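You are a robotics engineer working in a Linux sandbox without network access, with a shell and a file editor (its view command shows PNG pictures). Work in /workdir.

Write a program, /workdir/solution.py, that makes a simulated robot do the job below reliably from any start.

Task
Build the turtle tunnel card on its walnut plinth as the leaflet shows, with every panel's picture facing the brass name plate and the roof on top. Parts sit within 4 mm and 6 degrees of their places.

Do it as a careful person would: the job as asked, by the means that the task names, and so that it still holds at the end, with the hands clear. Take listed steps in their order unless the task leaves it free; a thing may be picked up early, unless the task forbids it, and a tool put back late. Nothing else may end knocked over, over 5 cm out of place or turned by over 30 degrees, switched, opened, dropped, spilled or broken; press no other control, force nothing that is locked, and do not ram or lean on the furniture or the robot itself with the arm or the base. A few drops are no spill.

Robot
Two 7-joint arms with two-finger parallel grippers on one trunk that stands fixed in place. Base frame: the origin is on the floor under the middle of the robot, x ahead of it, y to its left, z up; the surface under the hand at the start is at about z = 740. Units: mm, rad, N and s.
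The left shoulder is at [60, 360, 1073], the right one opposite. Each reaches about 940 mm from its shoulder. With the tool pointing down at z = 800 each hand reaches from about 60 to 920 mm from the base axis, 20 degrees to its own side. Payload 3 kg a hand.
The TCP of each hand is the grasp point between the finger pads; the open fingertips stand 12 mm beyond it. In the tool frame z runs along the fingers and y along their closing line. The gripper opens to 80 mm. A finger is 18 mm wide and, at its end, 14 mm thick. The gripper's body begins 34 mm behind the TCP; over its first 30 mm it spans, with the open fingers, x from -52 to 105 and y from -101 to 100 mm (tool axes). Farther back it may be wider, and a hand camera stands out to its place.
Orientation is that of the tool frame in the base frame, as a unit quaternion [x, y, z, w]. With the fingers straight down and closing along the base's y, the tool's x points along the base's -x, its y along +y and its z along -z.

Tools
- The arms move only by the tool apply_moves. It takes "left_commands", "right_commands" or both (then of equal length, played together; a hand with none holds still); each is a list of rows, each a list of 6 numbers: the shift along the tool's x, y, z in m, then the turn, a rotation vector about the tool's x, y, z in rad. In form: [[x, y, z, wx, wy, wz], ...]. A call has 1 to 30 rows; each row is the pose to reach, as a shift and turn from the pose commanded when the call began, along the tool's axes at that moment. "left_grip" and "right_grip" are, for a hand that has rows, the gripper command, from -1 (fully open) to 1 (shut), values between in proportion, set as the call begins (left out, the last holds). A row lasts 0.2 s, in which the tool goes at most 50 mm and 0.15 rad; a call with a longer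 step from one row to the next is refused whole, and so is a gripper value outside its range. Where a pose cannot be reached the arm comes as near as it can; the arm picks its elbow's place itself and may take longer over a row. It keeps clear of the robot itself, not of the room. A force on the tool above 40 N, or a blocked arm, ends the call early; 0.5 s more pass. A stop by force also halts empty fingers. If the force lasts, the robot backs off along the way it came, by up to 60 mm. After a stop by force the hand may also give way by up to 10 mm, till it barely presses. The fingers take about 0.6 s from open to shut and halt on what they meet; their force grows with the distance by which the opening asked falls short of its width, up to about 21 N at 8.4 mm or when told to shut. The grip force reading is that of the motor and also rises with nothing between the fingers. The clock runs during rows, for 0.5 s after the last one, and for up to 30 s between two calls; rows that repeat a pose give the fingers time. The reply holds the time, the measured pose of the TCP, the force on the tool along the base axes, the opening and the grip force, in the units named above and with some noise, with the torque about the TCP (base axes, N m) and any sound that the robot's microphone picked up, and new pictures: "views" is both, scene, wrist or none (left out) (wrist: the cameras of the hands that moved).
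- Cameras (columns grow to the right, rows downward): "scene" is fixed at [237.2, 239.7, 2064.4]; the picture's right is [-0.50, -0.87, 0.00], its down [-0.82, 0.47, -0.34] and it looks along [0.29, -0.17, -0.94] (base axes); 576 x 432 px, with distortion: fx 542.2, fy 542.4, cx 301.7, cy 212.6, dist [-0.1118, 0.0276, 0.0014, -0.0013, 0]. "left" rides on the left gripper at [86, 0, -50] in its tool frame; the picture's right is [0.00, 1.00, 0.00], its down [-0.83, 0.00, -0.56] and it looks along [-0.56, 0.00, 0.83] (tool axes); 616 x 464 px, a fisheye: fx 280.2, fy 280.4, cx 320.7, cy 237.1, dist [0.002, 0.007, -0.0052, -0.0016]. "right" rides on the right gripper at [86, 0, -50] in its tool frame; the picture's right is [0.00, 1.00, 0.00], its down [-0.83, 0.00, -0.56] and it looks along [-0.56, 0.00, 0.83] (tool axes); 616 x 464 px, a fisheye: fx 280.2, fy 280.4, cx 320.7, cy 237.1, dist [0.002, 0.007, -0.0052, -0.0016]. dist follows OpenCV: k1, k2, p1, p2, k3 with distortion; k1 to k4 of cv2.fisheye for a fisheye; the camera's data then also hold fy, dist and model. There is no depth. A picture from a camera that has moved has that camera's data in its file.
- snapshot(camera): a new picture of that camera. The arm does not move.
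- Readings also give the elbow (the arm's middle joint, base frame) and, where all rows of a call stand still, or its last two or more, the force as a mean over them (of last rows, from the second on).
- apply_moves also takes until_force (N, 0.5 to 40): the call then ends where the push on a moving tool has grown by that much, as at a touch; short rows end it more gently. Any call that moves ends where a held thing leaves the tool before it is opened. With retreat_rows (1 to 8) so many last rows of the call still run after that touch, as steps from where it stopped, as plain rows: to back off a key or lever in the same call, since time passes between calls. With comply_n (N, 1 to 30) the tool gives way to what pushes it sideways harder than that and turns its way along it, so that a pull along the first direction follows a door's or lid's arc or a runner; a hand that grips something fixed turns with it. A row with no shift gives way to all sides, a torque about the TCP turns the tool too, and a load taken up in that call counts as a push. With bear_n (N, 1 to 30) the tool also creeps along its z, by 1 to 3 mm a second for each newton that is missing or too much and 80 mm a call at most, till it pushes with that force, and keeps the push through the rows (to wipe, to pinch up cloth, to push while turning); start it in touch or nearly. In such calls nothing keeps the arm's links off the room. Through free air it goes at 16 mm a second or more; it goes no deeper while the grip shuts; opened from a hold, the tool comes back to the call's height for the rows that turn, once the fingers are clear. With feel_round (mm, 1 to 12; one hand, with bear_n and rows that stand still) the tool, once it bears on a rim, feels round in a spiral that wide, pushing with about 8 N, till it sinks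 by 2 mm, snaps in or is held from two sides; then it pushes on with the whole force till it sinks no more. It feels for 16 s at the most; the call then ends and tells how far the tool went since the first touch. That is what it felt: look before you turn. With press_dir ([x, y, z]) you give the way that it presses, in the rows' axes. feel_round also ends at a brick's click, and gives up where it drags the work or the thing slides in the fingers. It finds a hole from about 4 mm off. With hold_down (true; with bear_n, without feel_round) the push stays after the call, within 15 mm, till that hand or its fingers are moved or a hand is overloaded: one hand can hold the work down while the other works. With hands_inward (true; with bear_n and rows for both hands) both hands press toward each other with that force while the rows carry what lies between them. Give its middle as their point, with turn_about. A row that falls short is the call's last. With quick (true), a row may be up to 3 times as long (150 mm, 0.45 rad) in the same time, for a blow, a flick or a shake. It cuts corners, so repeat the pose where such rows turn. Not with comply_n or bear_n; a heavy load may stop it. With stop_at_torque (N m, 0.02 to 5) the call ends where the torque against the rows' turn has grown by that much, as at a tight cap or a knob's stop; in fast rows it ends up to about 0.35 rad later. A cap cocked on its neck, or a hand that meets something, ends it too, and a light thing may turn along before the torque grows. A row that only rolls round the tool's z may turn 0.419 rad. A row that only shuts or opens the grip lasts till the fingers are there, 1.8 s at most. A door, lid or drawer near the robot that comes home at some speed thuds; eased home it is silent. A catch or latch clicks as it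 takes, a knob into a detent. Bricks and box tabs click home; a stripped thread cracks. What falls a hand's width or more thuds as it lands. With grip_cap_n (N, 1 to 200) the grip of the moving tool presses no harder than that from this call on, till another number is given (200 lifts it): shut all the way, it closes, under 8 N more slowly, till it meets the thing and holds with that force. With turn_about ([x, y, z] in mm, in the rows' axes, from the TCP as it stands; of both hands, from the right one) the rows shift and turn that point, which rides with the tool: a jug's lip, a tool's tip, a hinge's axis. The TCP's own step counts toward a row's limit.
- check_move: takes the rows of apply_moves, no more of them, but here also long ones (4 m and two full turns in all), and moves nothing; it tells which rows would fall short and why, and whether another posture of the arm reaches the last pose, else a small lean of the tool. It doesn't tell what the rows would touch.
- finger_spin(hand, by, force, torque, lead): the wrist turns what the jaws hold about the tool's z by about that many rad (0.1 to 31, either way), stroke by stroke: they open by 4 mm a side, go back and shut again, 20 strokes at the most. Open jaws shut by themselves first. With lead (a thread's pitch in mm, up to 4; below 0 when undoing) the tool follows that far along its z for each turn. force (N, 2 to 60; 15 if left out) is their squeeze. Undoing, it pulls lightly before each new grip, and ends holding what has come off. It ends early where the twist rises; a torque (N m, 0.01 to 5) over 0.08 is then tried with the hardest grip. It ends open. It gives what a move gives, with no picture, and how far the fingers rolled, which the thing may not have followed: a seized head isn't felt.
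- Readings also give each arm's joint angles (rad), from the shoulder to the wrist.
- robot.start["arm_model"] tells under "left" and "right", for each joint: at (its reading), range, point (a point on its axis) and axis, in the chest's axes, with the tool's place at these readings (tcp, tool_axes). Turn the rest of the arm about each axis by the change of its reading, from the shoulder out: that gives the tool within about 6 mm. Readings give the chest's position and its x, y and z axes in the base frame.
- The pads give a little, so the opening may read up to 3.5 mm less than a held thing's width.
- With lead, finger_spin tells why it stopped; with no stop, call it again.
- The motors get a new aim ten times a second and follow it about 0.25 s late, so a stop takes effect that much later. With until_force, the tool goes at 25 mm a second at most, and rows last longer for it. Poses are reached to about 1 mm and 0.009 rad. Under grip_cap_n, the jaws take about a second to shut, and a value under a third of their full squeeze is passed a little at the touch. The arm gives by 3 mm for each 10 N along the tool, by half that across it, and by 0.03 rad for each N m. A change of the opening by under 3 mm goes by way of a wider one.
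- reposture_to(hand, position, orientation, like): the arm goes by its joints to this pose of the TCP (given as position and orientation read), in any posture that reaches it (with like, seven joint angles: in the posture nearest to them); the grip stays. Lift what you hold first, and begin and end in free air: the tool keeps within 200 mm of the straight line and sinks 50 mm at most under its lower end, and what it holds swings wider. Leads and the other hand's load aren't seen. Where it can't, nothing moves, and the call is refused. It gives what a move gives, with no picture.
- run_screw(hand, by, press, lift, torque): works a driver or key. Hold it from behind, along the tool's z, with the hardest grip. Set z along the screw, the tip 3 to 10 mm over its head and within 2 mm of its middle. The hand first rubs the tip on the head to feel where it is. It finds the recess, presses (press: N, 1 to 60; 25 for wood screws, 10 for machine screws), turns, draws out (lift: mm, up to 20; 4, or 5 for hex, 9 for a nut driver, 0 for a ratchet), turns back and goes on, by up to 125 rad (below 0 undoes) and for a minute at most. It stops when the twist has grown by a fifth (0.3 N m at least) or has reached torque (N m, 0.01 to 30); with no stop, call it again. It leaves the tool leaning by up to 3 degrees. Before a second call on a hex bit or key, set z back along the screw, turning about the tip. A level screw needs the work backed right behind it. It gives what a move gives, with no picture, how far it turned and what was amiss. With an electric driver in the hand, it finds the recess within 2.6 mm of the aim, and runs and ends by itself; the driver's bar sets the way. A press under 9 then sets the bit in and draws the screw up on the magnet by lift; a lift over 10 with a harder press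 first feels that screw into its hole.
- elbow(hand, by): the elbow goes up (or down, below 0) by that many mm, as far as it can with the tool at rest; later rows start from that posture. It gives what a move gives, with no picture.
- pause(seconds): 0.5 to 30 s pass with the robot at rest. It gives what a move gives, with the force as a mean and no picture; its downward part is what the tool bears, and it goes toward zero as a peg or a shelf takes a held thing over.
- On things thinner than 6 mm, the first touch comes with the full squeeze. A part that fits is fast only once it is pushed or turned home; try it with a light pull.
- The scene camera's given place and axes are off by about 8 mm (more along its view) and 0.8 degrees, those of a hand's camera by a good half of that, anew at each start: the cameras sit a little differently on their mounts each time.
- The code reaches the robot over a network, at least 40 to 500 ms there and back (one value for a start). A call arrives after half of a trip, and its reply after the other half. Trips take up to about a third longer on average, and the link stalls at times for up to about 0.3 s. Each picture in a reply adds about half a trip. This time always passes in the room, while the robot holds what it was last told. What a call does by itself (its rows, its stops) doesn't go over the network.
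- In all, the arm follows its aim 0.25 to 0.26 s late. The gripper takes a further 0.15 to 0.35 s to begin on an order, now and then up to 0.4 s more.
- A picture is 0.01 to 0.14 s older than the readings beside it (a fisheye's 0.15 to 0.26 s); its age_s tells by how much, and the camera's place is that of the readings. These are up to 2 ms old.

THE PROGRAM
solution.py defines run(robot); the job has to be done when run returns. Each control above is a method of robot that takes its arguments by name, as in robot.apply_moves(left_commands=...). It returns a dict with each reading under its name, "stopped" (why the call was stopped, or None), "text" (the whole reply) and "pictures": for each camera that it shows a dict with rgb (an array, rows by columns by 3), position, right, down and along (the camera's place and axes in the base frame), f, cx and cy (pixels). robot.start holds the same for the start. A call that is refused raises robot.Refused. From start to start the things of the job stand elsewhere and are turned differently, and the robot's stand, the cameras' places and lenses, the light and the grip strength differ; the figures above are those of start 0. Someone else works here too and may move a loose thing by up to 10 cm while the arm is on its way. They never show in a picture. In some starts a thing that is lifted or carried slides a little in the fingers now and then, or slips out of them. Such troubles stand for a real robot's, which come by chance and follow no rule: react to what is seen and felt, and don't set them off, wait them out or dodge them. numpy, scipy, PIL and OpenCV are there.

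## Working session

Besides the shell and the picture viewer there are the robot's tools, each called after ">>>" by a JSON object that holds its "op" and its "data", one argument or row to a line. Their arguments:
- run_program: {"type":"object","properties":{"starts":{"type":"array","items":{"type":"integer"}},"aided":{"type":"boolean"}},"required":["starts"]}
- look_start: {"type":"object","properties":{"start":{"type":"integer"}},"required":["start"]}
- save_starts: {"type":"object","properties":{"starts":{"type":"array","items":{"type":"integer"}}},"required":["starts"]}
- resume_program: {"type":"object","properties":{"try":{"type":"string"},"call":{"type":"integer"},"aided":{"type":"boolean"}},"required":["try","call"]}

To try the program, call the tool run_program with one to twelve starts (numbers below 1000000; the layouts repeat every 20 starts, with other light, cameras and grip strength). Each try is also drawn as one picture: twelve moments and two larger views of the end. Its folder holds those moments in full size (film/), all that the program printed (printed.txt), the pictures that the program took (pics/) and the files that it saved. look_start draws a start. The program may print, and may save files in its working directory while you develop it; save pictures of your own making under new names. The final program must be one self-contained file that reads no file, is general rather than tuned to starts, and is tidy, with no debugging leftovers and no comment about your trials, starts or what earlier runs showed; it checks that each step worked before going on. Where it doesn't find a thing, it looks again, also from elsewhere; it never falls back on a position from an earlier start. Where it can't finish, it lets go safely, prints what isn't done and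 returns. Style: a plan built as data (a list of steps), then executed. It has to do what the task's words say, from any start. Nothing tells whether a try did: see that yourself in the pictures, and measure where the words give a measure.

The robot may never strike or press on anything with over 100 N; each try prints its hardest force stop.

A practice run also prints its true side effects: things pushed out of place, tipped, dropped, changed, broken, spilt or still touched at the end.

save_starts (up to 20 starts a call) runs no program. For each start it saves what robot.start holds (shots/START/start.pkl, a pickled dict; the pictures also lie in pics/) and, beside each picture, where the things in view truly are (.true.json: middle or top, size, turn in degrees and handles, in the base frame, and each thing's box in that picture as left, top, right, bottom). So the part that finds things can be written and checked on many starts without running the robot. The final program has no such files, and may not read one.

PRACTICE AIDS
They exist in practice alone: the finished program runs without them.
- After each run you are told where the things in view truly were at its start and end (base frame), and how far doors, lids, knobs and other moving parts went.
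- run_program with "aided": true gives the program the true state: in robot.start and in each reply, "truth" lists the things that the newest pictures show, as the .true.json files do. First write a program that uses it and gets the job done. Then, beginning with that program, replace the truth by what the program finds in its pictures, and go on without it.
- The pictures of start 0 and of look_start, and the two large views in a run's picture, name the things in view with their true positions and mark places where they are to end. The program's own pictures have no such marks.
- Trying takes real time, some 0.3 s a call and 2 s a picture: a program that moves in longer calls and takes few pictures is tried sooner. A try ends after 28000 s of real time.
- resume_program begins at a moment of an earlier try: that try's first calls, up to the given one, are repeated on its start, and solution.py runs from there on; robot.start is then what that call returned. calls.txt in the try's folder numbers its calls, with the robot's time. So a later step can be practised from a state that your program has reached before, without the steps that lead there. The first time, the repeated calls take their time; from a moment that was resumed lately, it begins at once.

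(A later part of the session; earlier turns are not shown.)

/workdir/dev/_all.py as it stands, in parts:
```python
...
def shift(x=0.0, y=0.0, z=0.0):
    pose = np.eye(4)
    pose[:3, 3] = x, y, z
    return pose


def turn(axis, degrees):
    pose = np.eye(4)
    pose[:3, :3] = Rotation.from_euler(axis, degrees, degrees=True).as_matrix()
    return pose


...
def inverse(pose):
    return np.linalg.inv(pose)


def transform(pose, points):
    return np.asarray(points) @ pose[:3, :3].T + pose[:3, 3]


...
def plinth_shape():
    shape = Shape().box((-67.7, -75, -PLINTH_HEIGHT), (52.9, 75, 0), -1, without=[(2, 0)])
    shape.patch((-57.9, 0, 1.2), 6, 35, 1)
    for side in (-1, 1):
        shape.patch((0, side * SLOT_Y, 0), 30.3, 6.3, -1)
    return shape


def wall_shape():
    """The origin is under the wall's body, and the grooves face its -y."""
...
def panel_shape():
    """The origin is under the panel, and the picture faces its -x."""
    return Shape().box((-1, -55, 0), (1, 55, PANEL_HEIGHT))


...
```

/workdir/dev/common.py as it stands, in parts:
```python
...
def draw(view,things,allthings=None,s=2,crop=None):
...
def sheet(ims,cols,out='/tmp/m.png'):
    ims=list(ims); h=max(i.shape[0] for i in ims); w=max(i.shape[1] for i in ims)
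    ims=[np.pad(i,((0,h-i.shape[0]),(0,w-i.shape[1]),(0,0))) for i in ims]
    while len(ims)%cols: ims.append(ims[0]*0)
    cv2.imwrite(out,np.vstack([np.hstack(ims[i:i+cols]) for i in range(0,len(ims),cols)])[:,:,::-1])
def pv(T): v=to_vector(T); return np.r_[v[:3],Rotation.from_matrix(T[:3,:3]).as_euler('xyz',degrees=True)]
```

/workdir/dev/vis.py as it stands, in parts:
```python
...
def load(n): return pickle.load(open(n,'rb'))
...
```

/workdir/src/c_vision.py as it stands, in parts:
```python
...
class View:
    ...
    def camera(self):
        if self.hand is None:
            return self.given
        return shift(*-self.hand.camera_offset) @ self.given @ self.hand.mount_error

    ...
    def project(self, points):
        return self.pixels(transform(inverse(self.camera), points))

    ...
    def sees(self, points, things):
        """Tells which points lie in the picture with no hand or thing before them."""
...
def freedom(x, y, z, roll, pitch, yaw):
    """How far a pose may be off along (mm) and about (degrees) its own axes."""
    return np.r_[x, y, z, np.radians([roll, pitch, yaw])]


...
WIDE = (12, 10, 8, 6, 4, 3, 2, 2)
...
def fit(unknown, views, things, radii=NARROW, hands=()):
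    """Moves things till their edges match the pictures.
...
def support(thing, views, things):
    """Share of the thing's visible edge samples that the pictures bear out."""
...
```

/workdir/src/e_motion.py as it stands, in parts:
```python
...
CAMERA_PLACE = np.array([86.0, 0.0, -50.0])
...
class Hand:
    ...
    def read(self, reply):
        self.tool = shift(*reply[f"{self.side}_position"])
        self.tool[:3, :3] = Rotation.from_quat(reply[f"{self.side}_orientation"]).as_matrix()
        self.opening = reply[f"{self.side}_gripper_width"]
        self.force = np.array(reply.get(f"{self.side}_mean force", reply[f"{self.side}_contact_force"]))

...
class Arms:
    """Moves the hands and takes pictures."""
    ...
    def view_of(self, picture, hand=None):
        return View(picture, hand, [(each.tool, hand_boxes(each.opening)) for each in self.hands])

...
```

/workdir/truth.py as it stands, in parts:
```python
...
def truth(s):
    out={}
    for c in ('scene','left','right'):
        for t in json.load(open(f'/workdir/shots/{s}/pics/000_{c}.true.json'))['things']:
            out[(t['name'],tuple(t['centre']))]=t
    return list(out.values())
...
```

>>> {"op": "run_program", "data": {
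  "starts": [1,3,6,13,14,15],
  "aided": true
}}

```text
start 1: the program ran to its end; ended at 46 s after 30 calls; force stops 0; side effects: none; picture: runs/007_start1/film.png
truly, at the start (base frame, mm): grooved side wall middle [672.0, 204.0, 805.0], turned -90.0 degrees; grooved side wall middle [672.0, -44.0, 805.0], turned 90.0 degrees; cream window panel middle [719.0, -152.0, 791.0], turned -90.0 degrees; pink coral panel middle [540.0, 312.0, 791.0], turned -90.0 degrees; green turtle panel middle [720.0, 312.0, 791.0], turned -90.0 degrees; teal wave panel middle [650.0, -152.0, 791.0], turned -90.0 degrees; blue bubble panel middle [630.0, 312.0, 791.0], turned -90.0 degrees; walnut roof middle [458.0, -32.0, 761.0], turned 162.0 degrees; walnut plinth middle [629.0, 80.0, 763.0], turned -90.0 degrees; tunnel card board middle [627.0, 80.0, 752.0], turned -90.0 degrees; tunnel card leaflet middle [892.0, 80.0, 873.0], turned -90.0 degrees
truly, at the end (base frame, mm): grooved side wall middle [672.0, 204.0, 805.0], turned -90.0 degrees; grooved side wall middle [672.0, -44.0, 805.0], turned 90.0 degrees; cream window panel middle [719.0, -152.0, 791.0], turned -90.0 degrees; pink coral panel middle [540.0, 312.0, 791.0], turned -90.0 degrees; green turtle panel middle [720.0, 312.0, 791.0], turned -90.0 degrees; teal wave panel middle [650.0, -152.0, 791.0], turned -90.0 degrees; blue bubble panel middle [630.0, 312.0, 791.0], turned -90.0 degrees; walnut roof middle [458.0, -32.0, 761.0], turned 162.0 degrees; walnut plinth middle [629.0, 80.0, 763.0], turned -90.0 degrees; tunnel card board middle [627.0, 80.0, 752.0], turned -90.0 degrees; tunnel card leaflet middle [892.0, 80.0, 873.0], turned -90.0 degrees
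left -35 [612.9  65.8 906.6] 540.141386712133 -35.16622726977032
left 30 [571.1 120.6 911.5] 390.2589390355092 30.324970342911115
left 60 [637.7  75.9 907.1] 605.11389656218 59.73068059468625
left 125 [652.3 101.9 908.7] 559.8708289632929 124.81910343371487
right -35 [612.5  95.5 908.2] 629.5846474528985 -35.16628265752963
right 30 [571.3  41.1 910.8] 476.2318313967484 30.188640660715905
right 60 [634.2  78.  907.1] 689.0915489075084 59.883548817113734
right 125 [651.2  58.2 910.1] 638.254994735401 125.22978626559268

start 3: the program ran to its end; ended at 52 s after 30 calls; force stops 0; side effects: none; picture: runs/007_start3/film.png
truly, at the start (base frame, mm): grooved side wall middle [722.0, 254.0, 805.0], turned -90.0 degrees; grooved side wall middle [722.0, 6.0, 805.0], turned 90.0 degrees; cream window panel middle [769.0, -102.0, 791.0], turned -90.0 degrees; pink coral panel middle [590.0, 362.0, 791.0], turned -90.0 degrees; green turtle panel middle [770.0, 362.0, 791.0], turned -90.0 degrees; teal wave panel middle [700.0, -102.0, 791.0], turned -90.0 degrees; blue bubble panel middle [680.0, 362.0, 791.0], turned -90.0 degrees; walnut roof middle [541.0, -117.0, 763.0], turned -4.0 degrees; walnut plinth middle [679.0, 130.0, 763.0], turned -90.0 degrees; tunnel card board middle [677.0, 130.0, 752.0], turned -90.0 degrees
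truly, at the end (base frame, mm): grooved side wall middle [722.0, 254.0, 805.0], turned -90.0 degrees; grooved side wall middle [722.0, 6.0, 805.0], turned 90.0 degrees; cream window panel middle [769.0, -102.0, 791.0], turned -90.0 degrees; pink coral panel middle [590.0, 362.0, 791.0], turned -90.0 degrees; green turtle panel middle [770.0, 362.0, 791.0], turned -90.0 degrees; teal wave panel middle [700.0, -102.0, 791.0], turned -90.0 degrees; blue bubble panel middle [680.0, 362.0, 791.0], turned -90.0 degrees; walnut roof middle [541.0, -117.0, 763.0], turned -4.0 degrees; walnut plinth middle [679.0, 130.0, 763.0], turned -90.0 degrees; tunnel card board middle [677.0, 130.0, 752.0], turned -90.0 degrees; tunnel card leaflet middle [942.0, 130.0, 873.0], turned -90.0 degrees
left -35 [665.1 114.3 908.5] 567.0123820552936 -35.16616123198824
left 30 [619.4 168.9 909.3] 418.334960459305 29.811061329844392
left 60 [688.2 126.5 908.6] 628.0714768295206 60.23789666193886
left 125 [701.8 151.5 908.8] 588.6871769249276 125.33180150157864
right -35 [652.  135.7 909. ] 684.899520217268 -35.02229734808003
right 30 [619.3  91.6 909.3] 545.0491046113649 30.161803310571784
right 60 [629.   86.5 908.5] 690.2706088686267 59.91699873272171
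right 125 [689.8  99.1 908.2] 692.853890790075 125.07559255174078

start 6: the program ran to its end; ended at 46 s after 30 calls; force stops 0; side effects: none; picture: runs/007_start6/film.png
truly, at the start (base frame, mm): grooved side wall middle [672.0, 154.0, 805.0], turned -90.0 degrees; grooved side wall middle [672.0, -94.0, 805.0], turned 90.0 degrees; cream window panel middle [720.0, -202.0, 791.0], turned -90.0 degrees; pink coral panel middle [539.0, 262.0, 791.0], turned -90.0 degrees; green turtle panel middle [720.0, 262.0, 791.0], turned -90.0 degrees; teal wave panel middle [650.0, -202.0, 791.0], turned -90.0 degrees; blue bubble panel middle [630.0, 262.0, 791.0], turned -90.0 degrees; walnut roof middle [514.0, -170.0, 764.0], turned -41.0 degrees; walnut plinth middle [629.0, 30.0, 763.0], turned -90.0 degrees; tunnel card board middle [627.0, 30.0, 752.0], turned -90.0 degrees; tunnel card leaflet middle [892.0, 30.0, 873.0], turned -90.0 degrees
truly, at the end (base frame, mm): grooved side wall middle [672.0, 154.0, 805.0], turned -90.0 degrees; grooved side wall middle [672.0, -94.0, 805.0], turned 90.0 degrees; cream window panel middle [720.0, -202.0, 791.0], turned -90.0 degrees; pink coral panel middle [539.0, 262.0, 791.0], turned -90.0 degrees; green turtle panel middle [720.0, 262.0, 791.0], turned -90.0 degrees; teal wave panel middle [650.0, -202.0, 791.0], turned -90.0 degrees; blue bubble panel middle [630.0, 262.0, 791.0], turned -90.0 degrees; walnut roof middle [514.0, -170.0, 764.0], turned -41.0 degrees; walnut plinth middle [629.0, 30.0, 763.0], turned -90.0 degrees; tunnel card board middle [627.0, 30.0, 752.0], turned -90.0 degrees; tunnel card leaflet middle [892.0, 30.0, 873.0], turned -90.0 degrees
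left -35 [615.2  14.2 909.1] 567.6278953617789 -34.91320581456175
left 30 [568.9  68.3 909. ] 412.34247843696517 30.108076200445453
left 60 [639.3  27.4 908.7] 632.6464230483864 59.888882831138915
left 125 [651.5  51.7 909.1] 580.5169911780202 124.8193079955438
right -35 [615.1  46.  907.8] 601.8917470906798 -35.02252255675322
right 30 [569.3  -9.3 909.1] 444.04059467570926 29.751752943182566
right 60 [638.6  34.  909. ] 666.4777303998146 59.94560486513362
right 125 [652.1   8.9 909.1] 610.7384933376679 124.9740653816605

start 13: the program ran to its end; ended at 44 s after 30 calls; force stops 0; side effects: none; picture: runs/007_start13/film.png
truly, at the start (base frame, mm): grooved side wall middle [672.0, 254.0, 805.0], turned -90.0 degrees; grooved side wall middle [672.0, 6.0, 805.0], turned 90.0 degrees; cream window panel middle [719.0, -102.0, 791.0], turned -90.0 degrees; pink coral panel middle [540.0, 362.0, 791.0], turned -90.0 degrees; green turtle panel middle [720.0, 362.0, 791.0], turned -90.0 degrees; teal wave panel middle [650.0, -102.0, 791.0], turned -90.0 degrees; blue bubble panel middle [630.0, 362.0, 791.0], turned -90.0 degrees; walnut roof middle [464.0, 61.0, 761.0], turned 121.0 degrees; walnut plinth middle [629.0, 130.0, 763.0], turned -90.0 degrees; tunnel card leaflet middle [892.0, 130.0, 873.0], turned -90.0 degrees; tunnel card board middle [627.0, 130.0, 752.0], turned -90.0 degrees
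truly, at the end (base frame, mm): grooved side wall middle [672.0, 254.0, 805.0], turned -90.0 degrees; grooved side wall middle [672.0, 6.0, 805.0], turned 90.0 degrees; cream window panel middle [719.0, -102.0, 791.0], turned -90.0 degrees; pink coral panel middle [540.0, 362.0, 791.0], turned -90.0 degrees; green turtle panel middle [720.0, 362.0, 791.0], turned -90.0 degrees; teal wave panel middle [650.0, -102.0, 791.0], turned -90.0 degrees; blue bubble panel middle [630.0, 362.0, 791.0], turned -90.0 degrees; walnut roof middle [464.0, 61.0, 761.0], turned 121.0 degrees; walnut plinth middle [629.0, 130.0, 763.0], turned -90.0 degrees; tunnel card board middle [627.0, 130.0, 752.0], turned -90.0 degrees; tunnel card leaflet middle [892.0, 130.0, 873.0], turned -90.0 degrees
left -35 [616.3 115.1 907.8] 521.7118660772094 -35.02235826490559
left 30 [568.5 169.5 908.8] 369.4812473390896 29.91311795755101
left 60 [638.3 127.5 909.2] 582.2935621513114 59.91143303087301
left 125 [651.1 151.5 909. ] 540.4190820859721 124.87223805958004
right -35 [614.8 147.1 908.3] 664.8351135711197 -34.8038659548389
right 30 [569.3  91.1 907.4] 507.8529621476019 29.98110633558929
right 60 [610.2 109.2 908.4] 690.7250011611914 60.05923889096886
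right 125 [651.7 107.7 909.5] 667.2040424668296 124.8724913168137

start 14: the program ran to its end; ended at 53 s after 30 calls; force stops 0; side effects: none; picture: runs/007_start14/film.png
truly, at the start (base frame, mm): grooved side wall middle [722.0, 104.0, 805.0], turned -90.0 degrees; grooved side wall middle [722.0, -144.0, 805.0], turned 90.0 degrees; cream window panel middle [770.0, -252.0, 791.0], turned -90.0 degrees; pink coral panel middle [589.0, 212.0, 791.0], turned -90.0 degrees; green turtle panel middle [770.0, 212.0, 791.0], turned -90.0 degrees; teal wave panel middle [700.0, -252.0, 791.0], turned -90.0 degrees; blue bubble panel middle [680.0, 212.0, 791.0], turned -90.0 degrees; walnut roof middle [564.0, -213.0, 764.0], turned -21.0 degrees; walnut plinth middle [680.0, -20.0, 763.0], turned -90.0 degrees; tunnel card board middle [677.0, -20.0, 752.0], turned -90.0 degrees; tunnel card leaflet middle [942.0, -20.0, 873.0], turned -90.0 degrees
truly, at the end (base frame, mm): grooved side wall middle [722.0, 104.0, 805.0], turned -90.0 degrees; grooved side wall middle [722.0, -144.0, 805.0], turned 90.0 degrees; cream window panel middle [770.0, -252.0, 791.0], turned -90.0 degrees; pink coral panel middle [589.0, 212.0, 791.0], turned -90.0 degrees; green turtle panel middle [770.0, 212.0, 791.0], turned -90.0 degrees; teal wave panel middle [700.0, -252.0, 791.0], turned -90.0 degrees; blue bubble panel middle [680.0, 212.0, 791.0], turned -90.0 degrees; walnut roof middle [564.0, -213.0, 764.0], turned -21.0 degrees; walnut plinth middle [680.0, -20.0, 763.0], turned -90.0 degrees; tunnel card board middle [677.0, -20.0, 752.0], turned -90.0 degrees; tunnel card leaflet middle [942.0, -20.0, 873.0], turned -90.0 degrees
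left -35 [666.5 -35.  906. ] 637.3738987388109 -35.02235826490559
left 30 [619.8  19.2 912.5] 480.48713516097456 30.039692180134494
left 60 [677.7 -16.2 908.6] 687.7257887733373 60.27958025282416
left 125 [703.4   1.5 908.7] 651.0626015642043 124.71729163162686
right -35 [665.2  -4.4 906.9] 614.9402758547623 -35.166227269770275
right 30 [620.5 -57.8 910. ] 462.6673729626384 30.16933156686339
right 60 [689.3 -15.  909.3] 680.024085560216 59.99703551101024
right 125 [702.9 -41.5 909.3] 629.9832652536232 124.97386814995113

start 15: the program ran to its end; ended at 52 s after 30 calls; force stops 0; side effects: none; picture: runs/007_start15/film.png
truly, at the start (base frame, mm): grooved side wall middle [772.0, 54.0, 805.0], turned -90.0 degrees; grooved side wall middle [772.0, -194.0, 805.0], turned 90.0 degrees; cream window panel middle [820.0, -302.0, 791.0], turned -90.0 degrees; pink coral panel middle [639.0, 162.0, 791.0], turned -90.0 degrees; green turtle panel middle [820.0, 162.0, 791.0], turned -90.0 degrees; teal wave panel middle [750.0, -302.0, 791.0], turned -90.0 degrees; blue bubble panel middle [730.0, 162.0, 791.0], turned -90.0 degrees; walnut roof middle [590.0, -342.0, 763.0], turned -57.0 degrees; walnut plinth middle [730.0, -70.0, 763.0], turned -90.0 degrees; tunnel card board middle [727.0, -70.0, 752.0], turned -90.0 degrees
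truly, at the end (base frame, mm): grooved side wall middle [772.0, 54.0, 805.0], turned -90.0 degrees; grooved side wall middle [772.0, -194.0, 805.0], turned 90.0 degrees; cream window panel middle [820.0, -302.0, 791.0], turned -90.0 degrees; pink coral panel middle [639.0, 162.0, 791.0], turned -90.0 degrees; green turtle panel middle [820.0, 162.0, 791.0], turned -90.0 degrees; teal wave panel middle [750.0, -302.0, 791.0], turned -90.0 degrees; blue bubble panel middle [730.0, 162.0, 791.0], turned -90.0 degrees; walnut roof middle [590.0, -342.0, 763.0], turned -57.0 degrees; walnut plinth middle [730.0, -70.0, 763.0], turned -90.0 degrees; tunnel card board middle [727.0, -70.0, 752.0], turned -90.0 degrees; tunnel card leaflet middle [992.0, -70.0, 873.0], turned -90.0 degrees
left -35 [702.3 -75.7 909. ] 689.657360420293 -34.80374311620484
left 30 [669.9 -32.  908.8] 550.5648596684633 29.9738863040336
left 60 [668.6 -28.9 909.2] 686.4513065637866 59.75627685327623
left 125 [725.3 -31.9 909.2] 686.0075866929823 124.97394329668464
right -35 [715.5 -54.3 908.8] 636.3421572559405 -34.91314905585745
right 30 [ 670.  -108.5  909.6] 485.4761364298163 30.066604017688988
right 60 [732.6 -69.5 908.2] 693.2464298681454 59.88888283113897
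right 125 [753.4 -91.7 909. ] 656.8132487316029 124.87230350264778
```

```bash
cd /workdir/dev; cat >> common.py <<'E'
def readlog(d):
    out=[]; f=open(f'/workdir/runs/{d}/log.pkl','rb')
    while True:
        try: out.append(pickle.load(f))
        except EOFError: return out
class Fake:
    def __init__(s,start): s.start=start
def logviews(d):
    log=readlog(d); arms=Arms(Fake(log[0][2])); vs=[]
    for i,(n,kw,r) in enumerate(log[1:],1):
        if 'left_position' in r:
            for h in arms.hands: h.read(r)
        if n=='snapshot':
            h={'left':arms.hands[0],'right':arms.hands[1]}.get(kw['camera'])
            v=arms.view_of(r['pictures'][kw['camera']],h); v.tool=h.tool if h else None; v.call=i; v.truth=r.get('truth'); vs.append(v)
    return arms,vs
class T:
    def __init__(s,shape,pose,name=''): s.shape=shape; s.pose=pose; s.name=name
E
cat > t4.py <<'E'
from common import *
sys.path.insert(0,'/workdir'); from truth import truth
ims=[]
for s in (1,3,6,13,14,15):
    arms,vs=logviews(f'007_start{s}')
    tr={t['name']+(str(t['yaw']) if 'wall' in t['name'] else ''):t for t in truth(s)}
    pl=T(plinth_shape(),shift(*np.add(tr['walnut plinth']['centre'],[7.5,0,11])))
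    ws=[T(wall_shape(),shift(*np.add(tr[k]['centre'],[0,0,-39]))@turn('z',tr[k]['yaw']+90)) for k in tr if 'wall' in k]
    ps=[T(panel_shape(),shift(*np.add(tr[k]['centre'],[2.6,0,-40]))@turn('y',-3.8),k) for k in sorted(tr) if 'panel' in k]
    al=[pl]+ws+ps
    cal=vs[3:7]+vs[9:13]
    for h in arms.hands: h.camera_offset=np.mean([v.given[:3,3]-transform(v.tool,CAMERA_PLACE) for v in vs if v.hand is h],0)
    fit({pl:freedom(10,10,10,.01,.01,5)},cal,al,(16,14)+WIDE,arms.hands)
    print(s,pv(pl.pose),[pv(h.mount_error) for h in arms.hands],np.array([support(pl,[v],al) for v in cal]))
    ring=np.array([(-1,y,z) for y in (-50,50) for z in range(15,76,6)]+[(-1,y,76) for y in range(-45,46,6)],float)
    for v in (vs[1],vs[2],vs[7],vs[8],vs[13],vs[14]):
        o=[]
        for p in ps:
            P=transform(p.pose,ring); ok=v.sees(P,[t for t in al if t is not p]); 
            if ok.sum()>20 and transform(inverse(p.pose),v.camera[:3,3])[0]<-60:
                u=v.project(P[ok]).round().astype(int); o.append(p.name[:4]+str(np.median(v.image[u[:,1],u[:,0]],0).astype(int)))
        P=transform(pl.pose,[(x,y,-23) for x in (-100,-90) for y in range(-100,200,10)]);u=v.project(P[v.sees(P,al)]).round().astype(int)
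        if len(u) and s in(1,6,14): print('   ',*o,'board',np.median(v.image[u[:,1],u[:,0]],0).astype(int))
    if s in (3,15): ims+=[draw(vs[i],[],s=.8) for i in (1,2,7,8,13,14)]
sheet(ims,4)
E
python3 t4.py
```

```text
1 [637.09  79.87 773.91  -0.     0.    -0.01] [array([ 2.24,  0.52, -3.94, -0.79,  0.37,  0.27]), array([-2.03, -0.96, -0.99,  0.26, -0.26, -0.02])] [0.9  0.99 0.79 0.97 0.91 1.   0.75 0.97]
    blue[43 55 88] crea[147 138 108] gree[ 80 113  49] pink[152  96  91] teal[ 58 101  90] board [195 169 125]
    blue[59 65 96] crea[150 134 100] gree[100 129  73] teal[ 49 104  94] board [214 182 137]
    blue[41 55 91] gree[ 77 111  48] board [197 168 124]
    blue[39 53 88] gree[ 73 103  45] pink[152  84  87] board [194 167 122]
    crea[158 142 107] teal[ 53 113 105] board [219 186 136]
    crea[157 141 106] teal[ 50 110 102] board [229 195 142]
3 [686.52 129.45 773.33  -0.01   0.     0.11] [array([-1.31, -0.02,  8.96,  0.29,  0.18,  0.29]), array([-6.48, -5.17, -4.91, -0.03, -0.24, -0.07])] [0.91 0.91 0.82 0.97 0.95 0.98 1.   0.97]
6 [637.51  30.61 774.15   0.    -0.     0.47] [array([-4.42,  0.12, -0.24, -0.45,  0.55, -0.22]), array([-1.02,  1.84, -9.17,  0.13,  1.19, -0.29])] [0.9  1.   0.78 0.96 0.91 0.99 0.76 0.96]
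    blue[45 59 98] crea[156 149 126] gree[ 84 118  55] pink[162  95  95] teal[ 89 113  99] board [215 187 143]
    blue[127 126 142] crea[173 157 120] gree[151 176 116] pink[208 164 145] teal[ 56 118 109] board [247 210 154]
    blue[42 55 92] gree[ 79 111  50] board [203 175 130]
    blue[40 53 89] gree[ 74 104  47] pink[154  86  91] board [207 179 134]
    crea[157 143 109] teal[ 50 109 102] board [214 181 130]
    crea[136 125  94] teal[41 92 85] board [199 169 121]
13 [637.51 129.88 774.12  -0.    -0.    -0.19] [array([ 1.22, -2.29,  4.  , -0.28,  0.  ,  0.25]), array([ 1.21,  4.1 ,  0.86, -0.24,  0.43,  0.41])] [0.93 0.99 0.84 0.98 0.91 0.91 0.83 0.96]
14 [687.36 -19.85 774.4   -0.    -0.     0.05] [array([  3.58,   0.95, -11.2 ,   0.06,  -0.05,   0.05]), array([-7.15,  2.85,  5.05, -0.05,  0.01, -0.37])] [0.92 1.   0.82 0.98 0.91 1.   0.81 0.96]
    blue[ 41  58 101] crea[153 150 125] gree[ 83 122  57] pink[154  92  96] teal[ 58 110 102] board [208 187 141]
    blue[ 59  69 108] crea[159 144 113] gree[100 132  71] pink[178 124 122] teal[ 50 109 101] board [232 199 148]
    blue[ 42  59 100] gree[ 79 116  53] board [213 190 139]
    blue[39 55 95] gree[ 75 111  52] pink[149  87  93] board [202 180 134]
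    crea[145 134 105] teal[ 48 107 101] board [216 185 136]
    crea[133 126  98] teal[43 98 92] board [214 183 132]
15 [737.02 -69.51 774.77   0.     0.     0.08] [array([ 1.83, -0.  , -5.92, -0.15,  0.38,  0.31]), array([ -2.49,   0.22, -11.55,  -0.31,   0.23,   0.12])] [0.91 0.98 1.   0.99 0.94 0.99 0.86 0.97]
```

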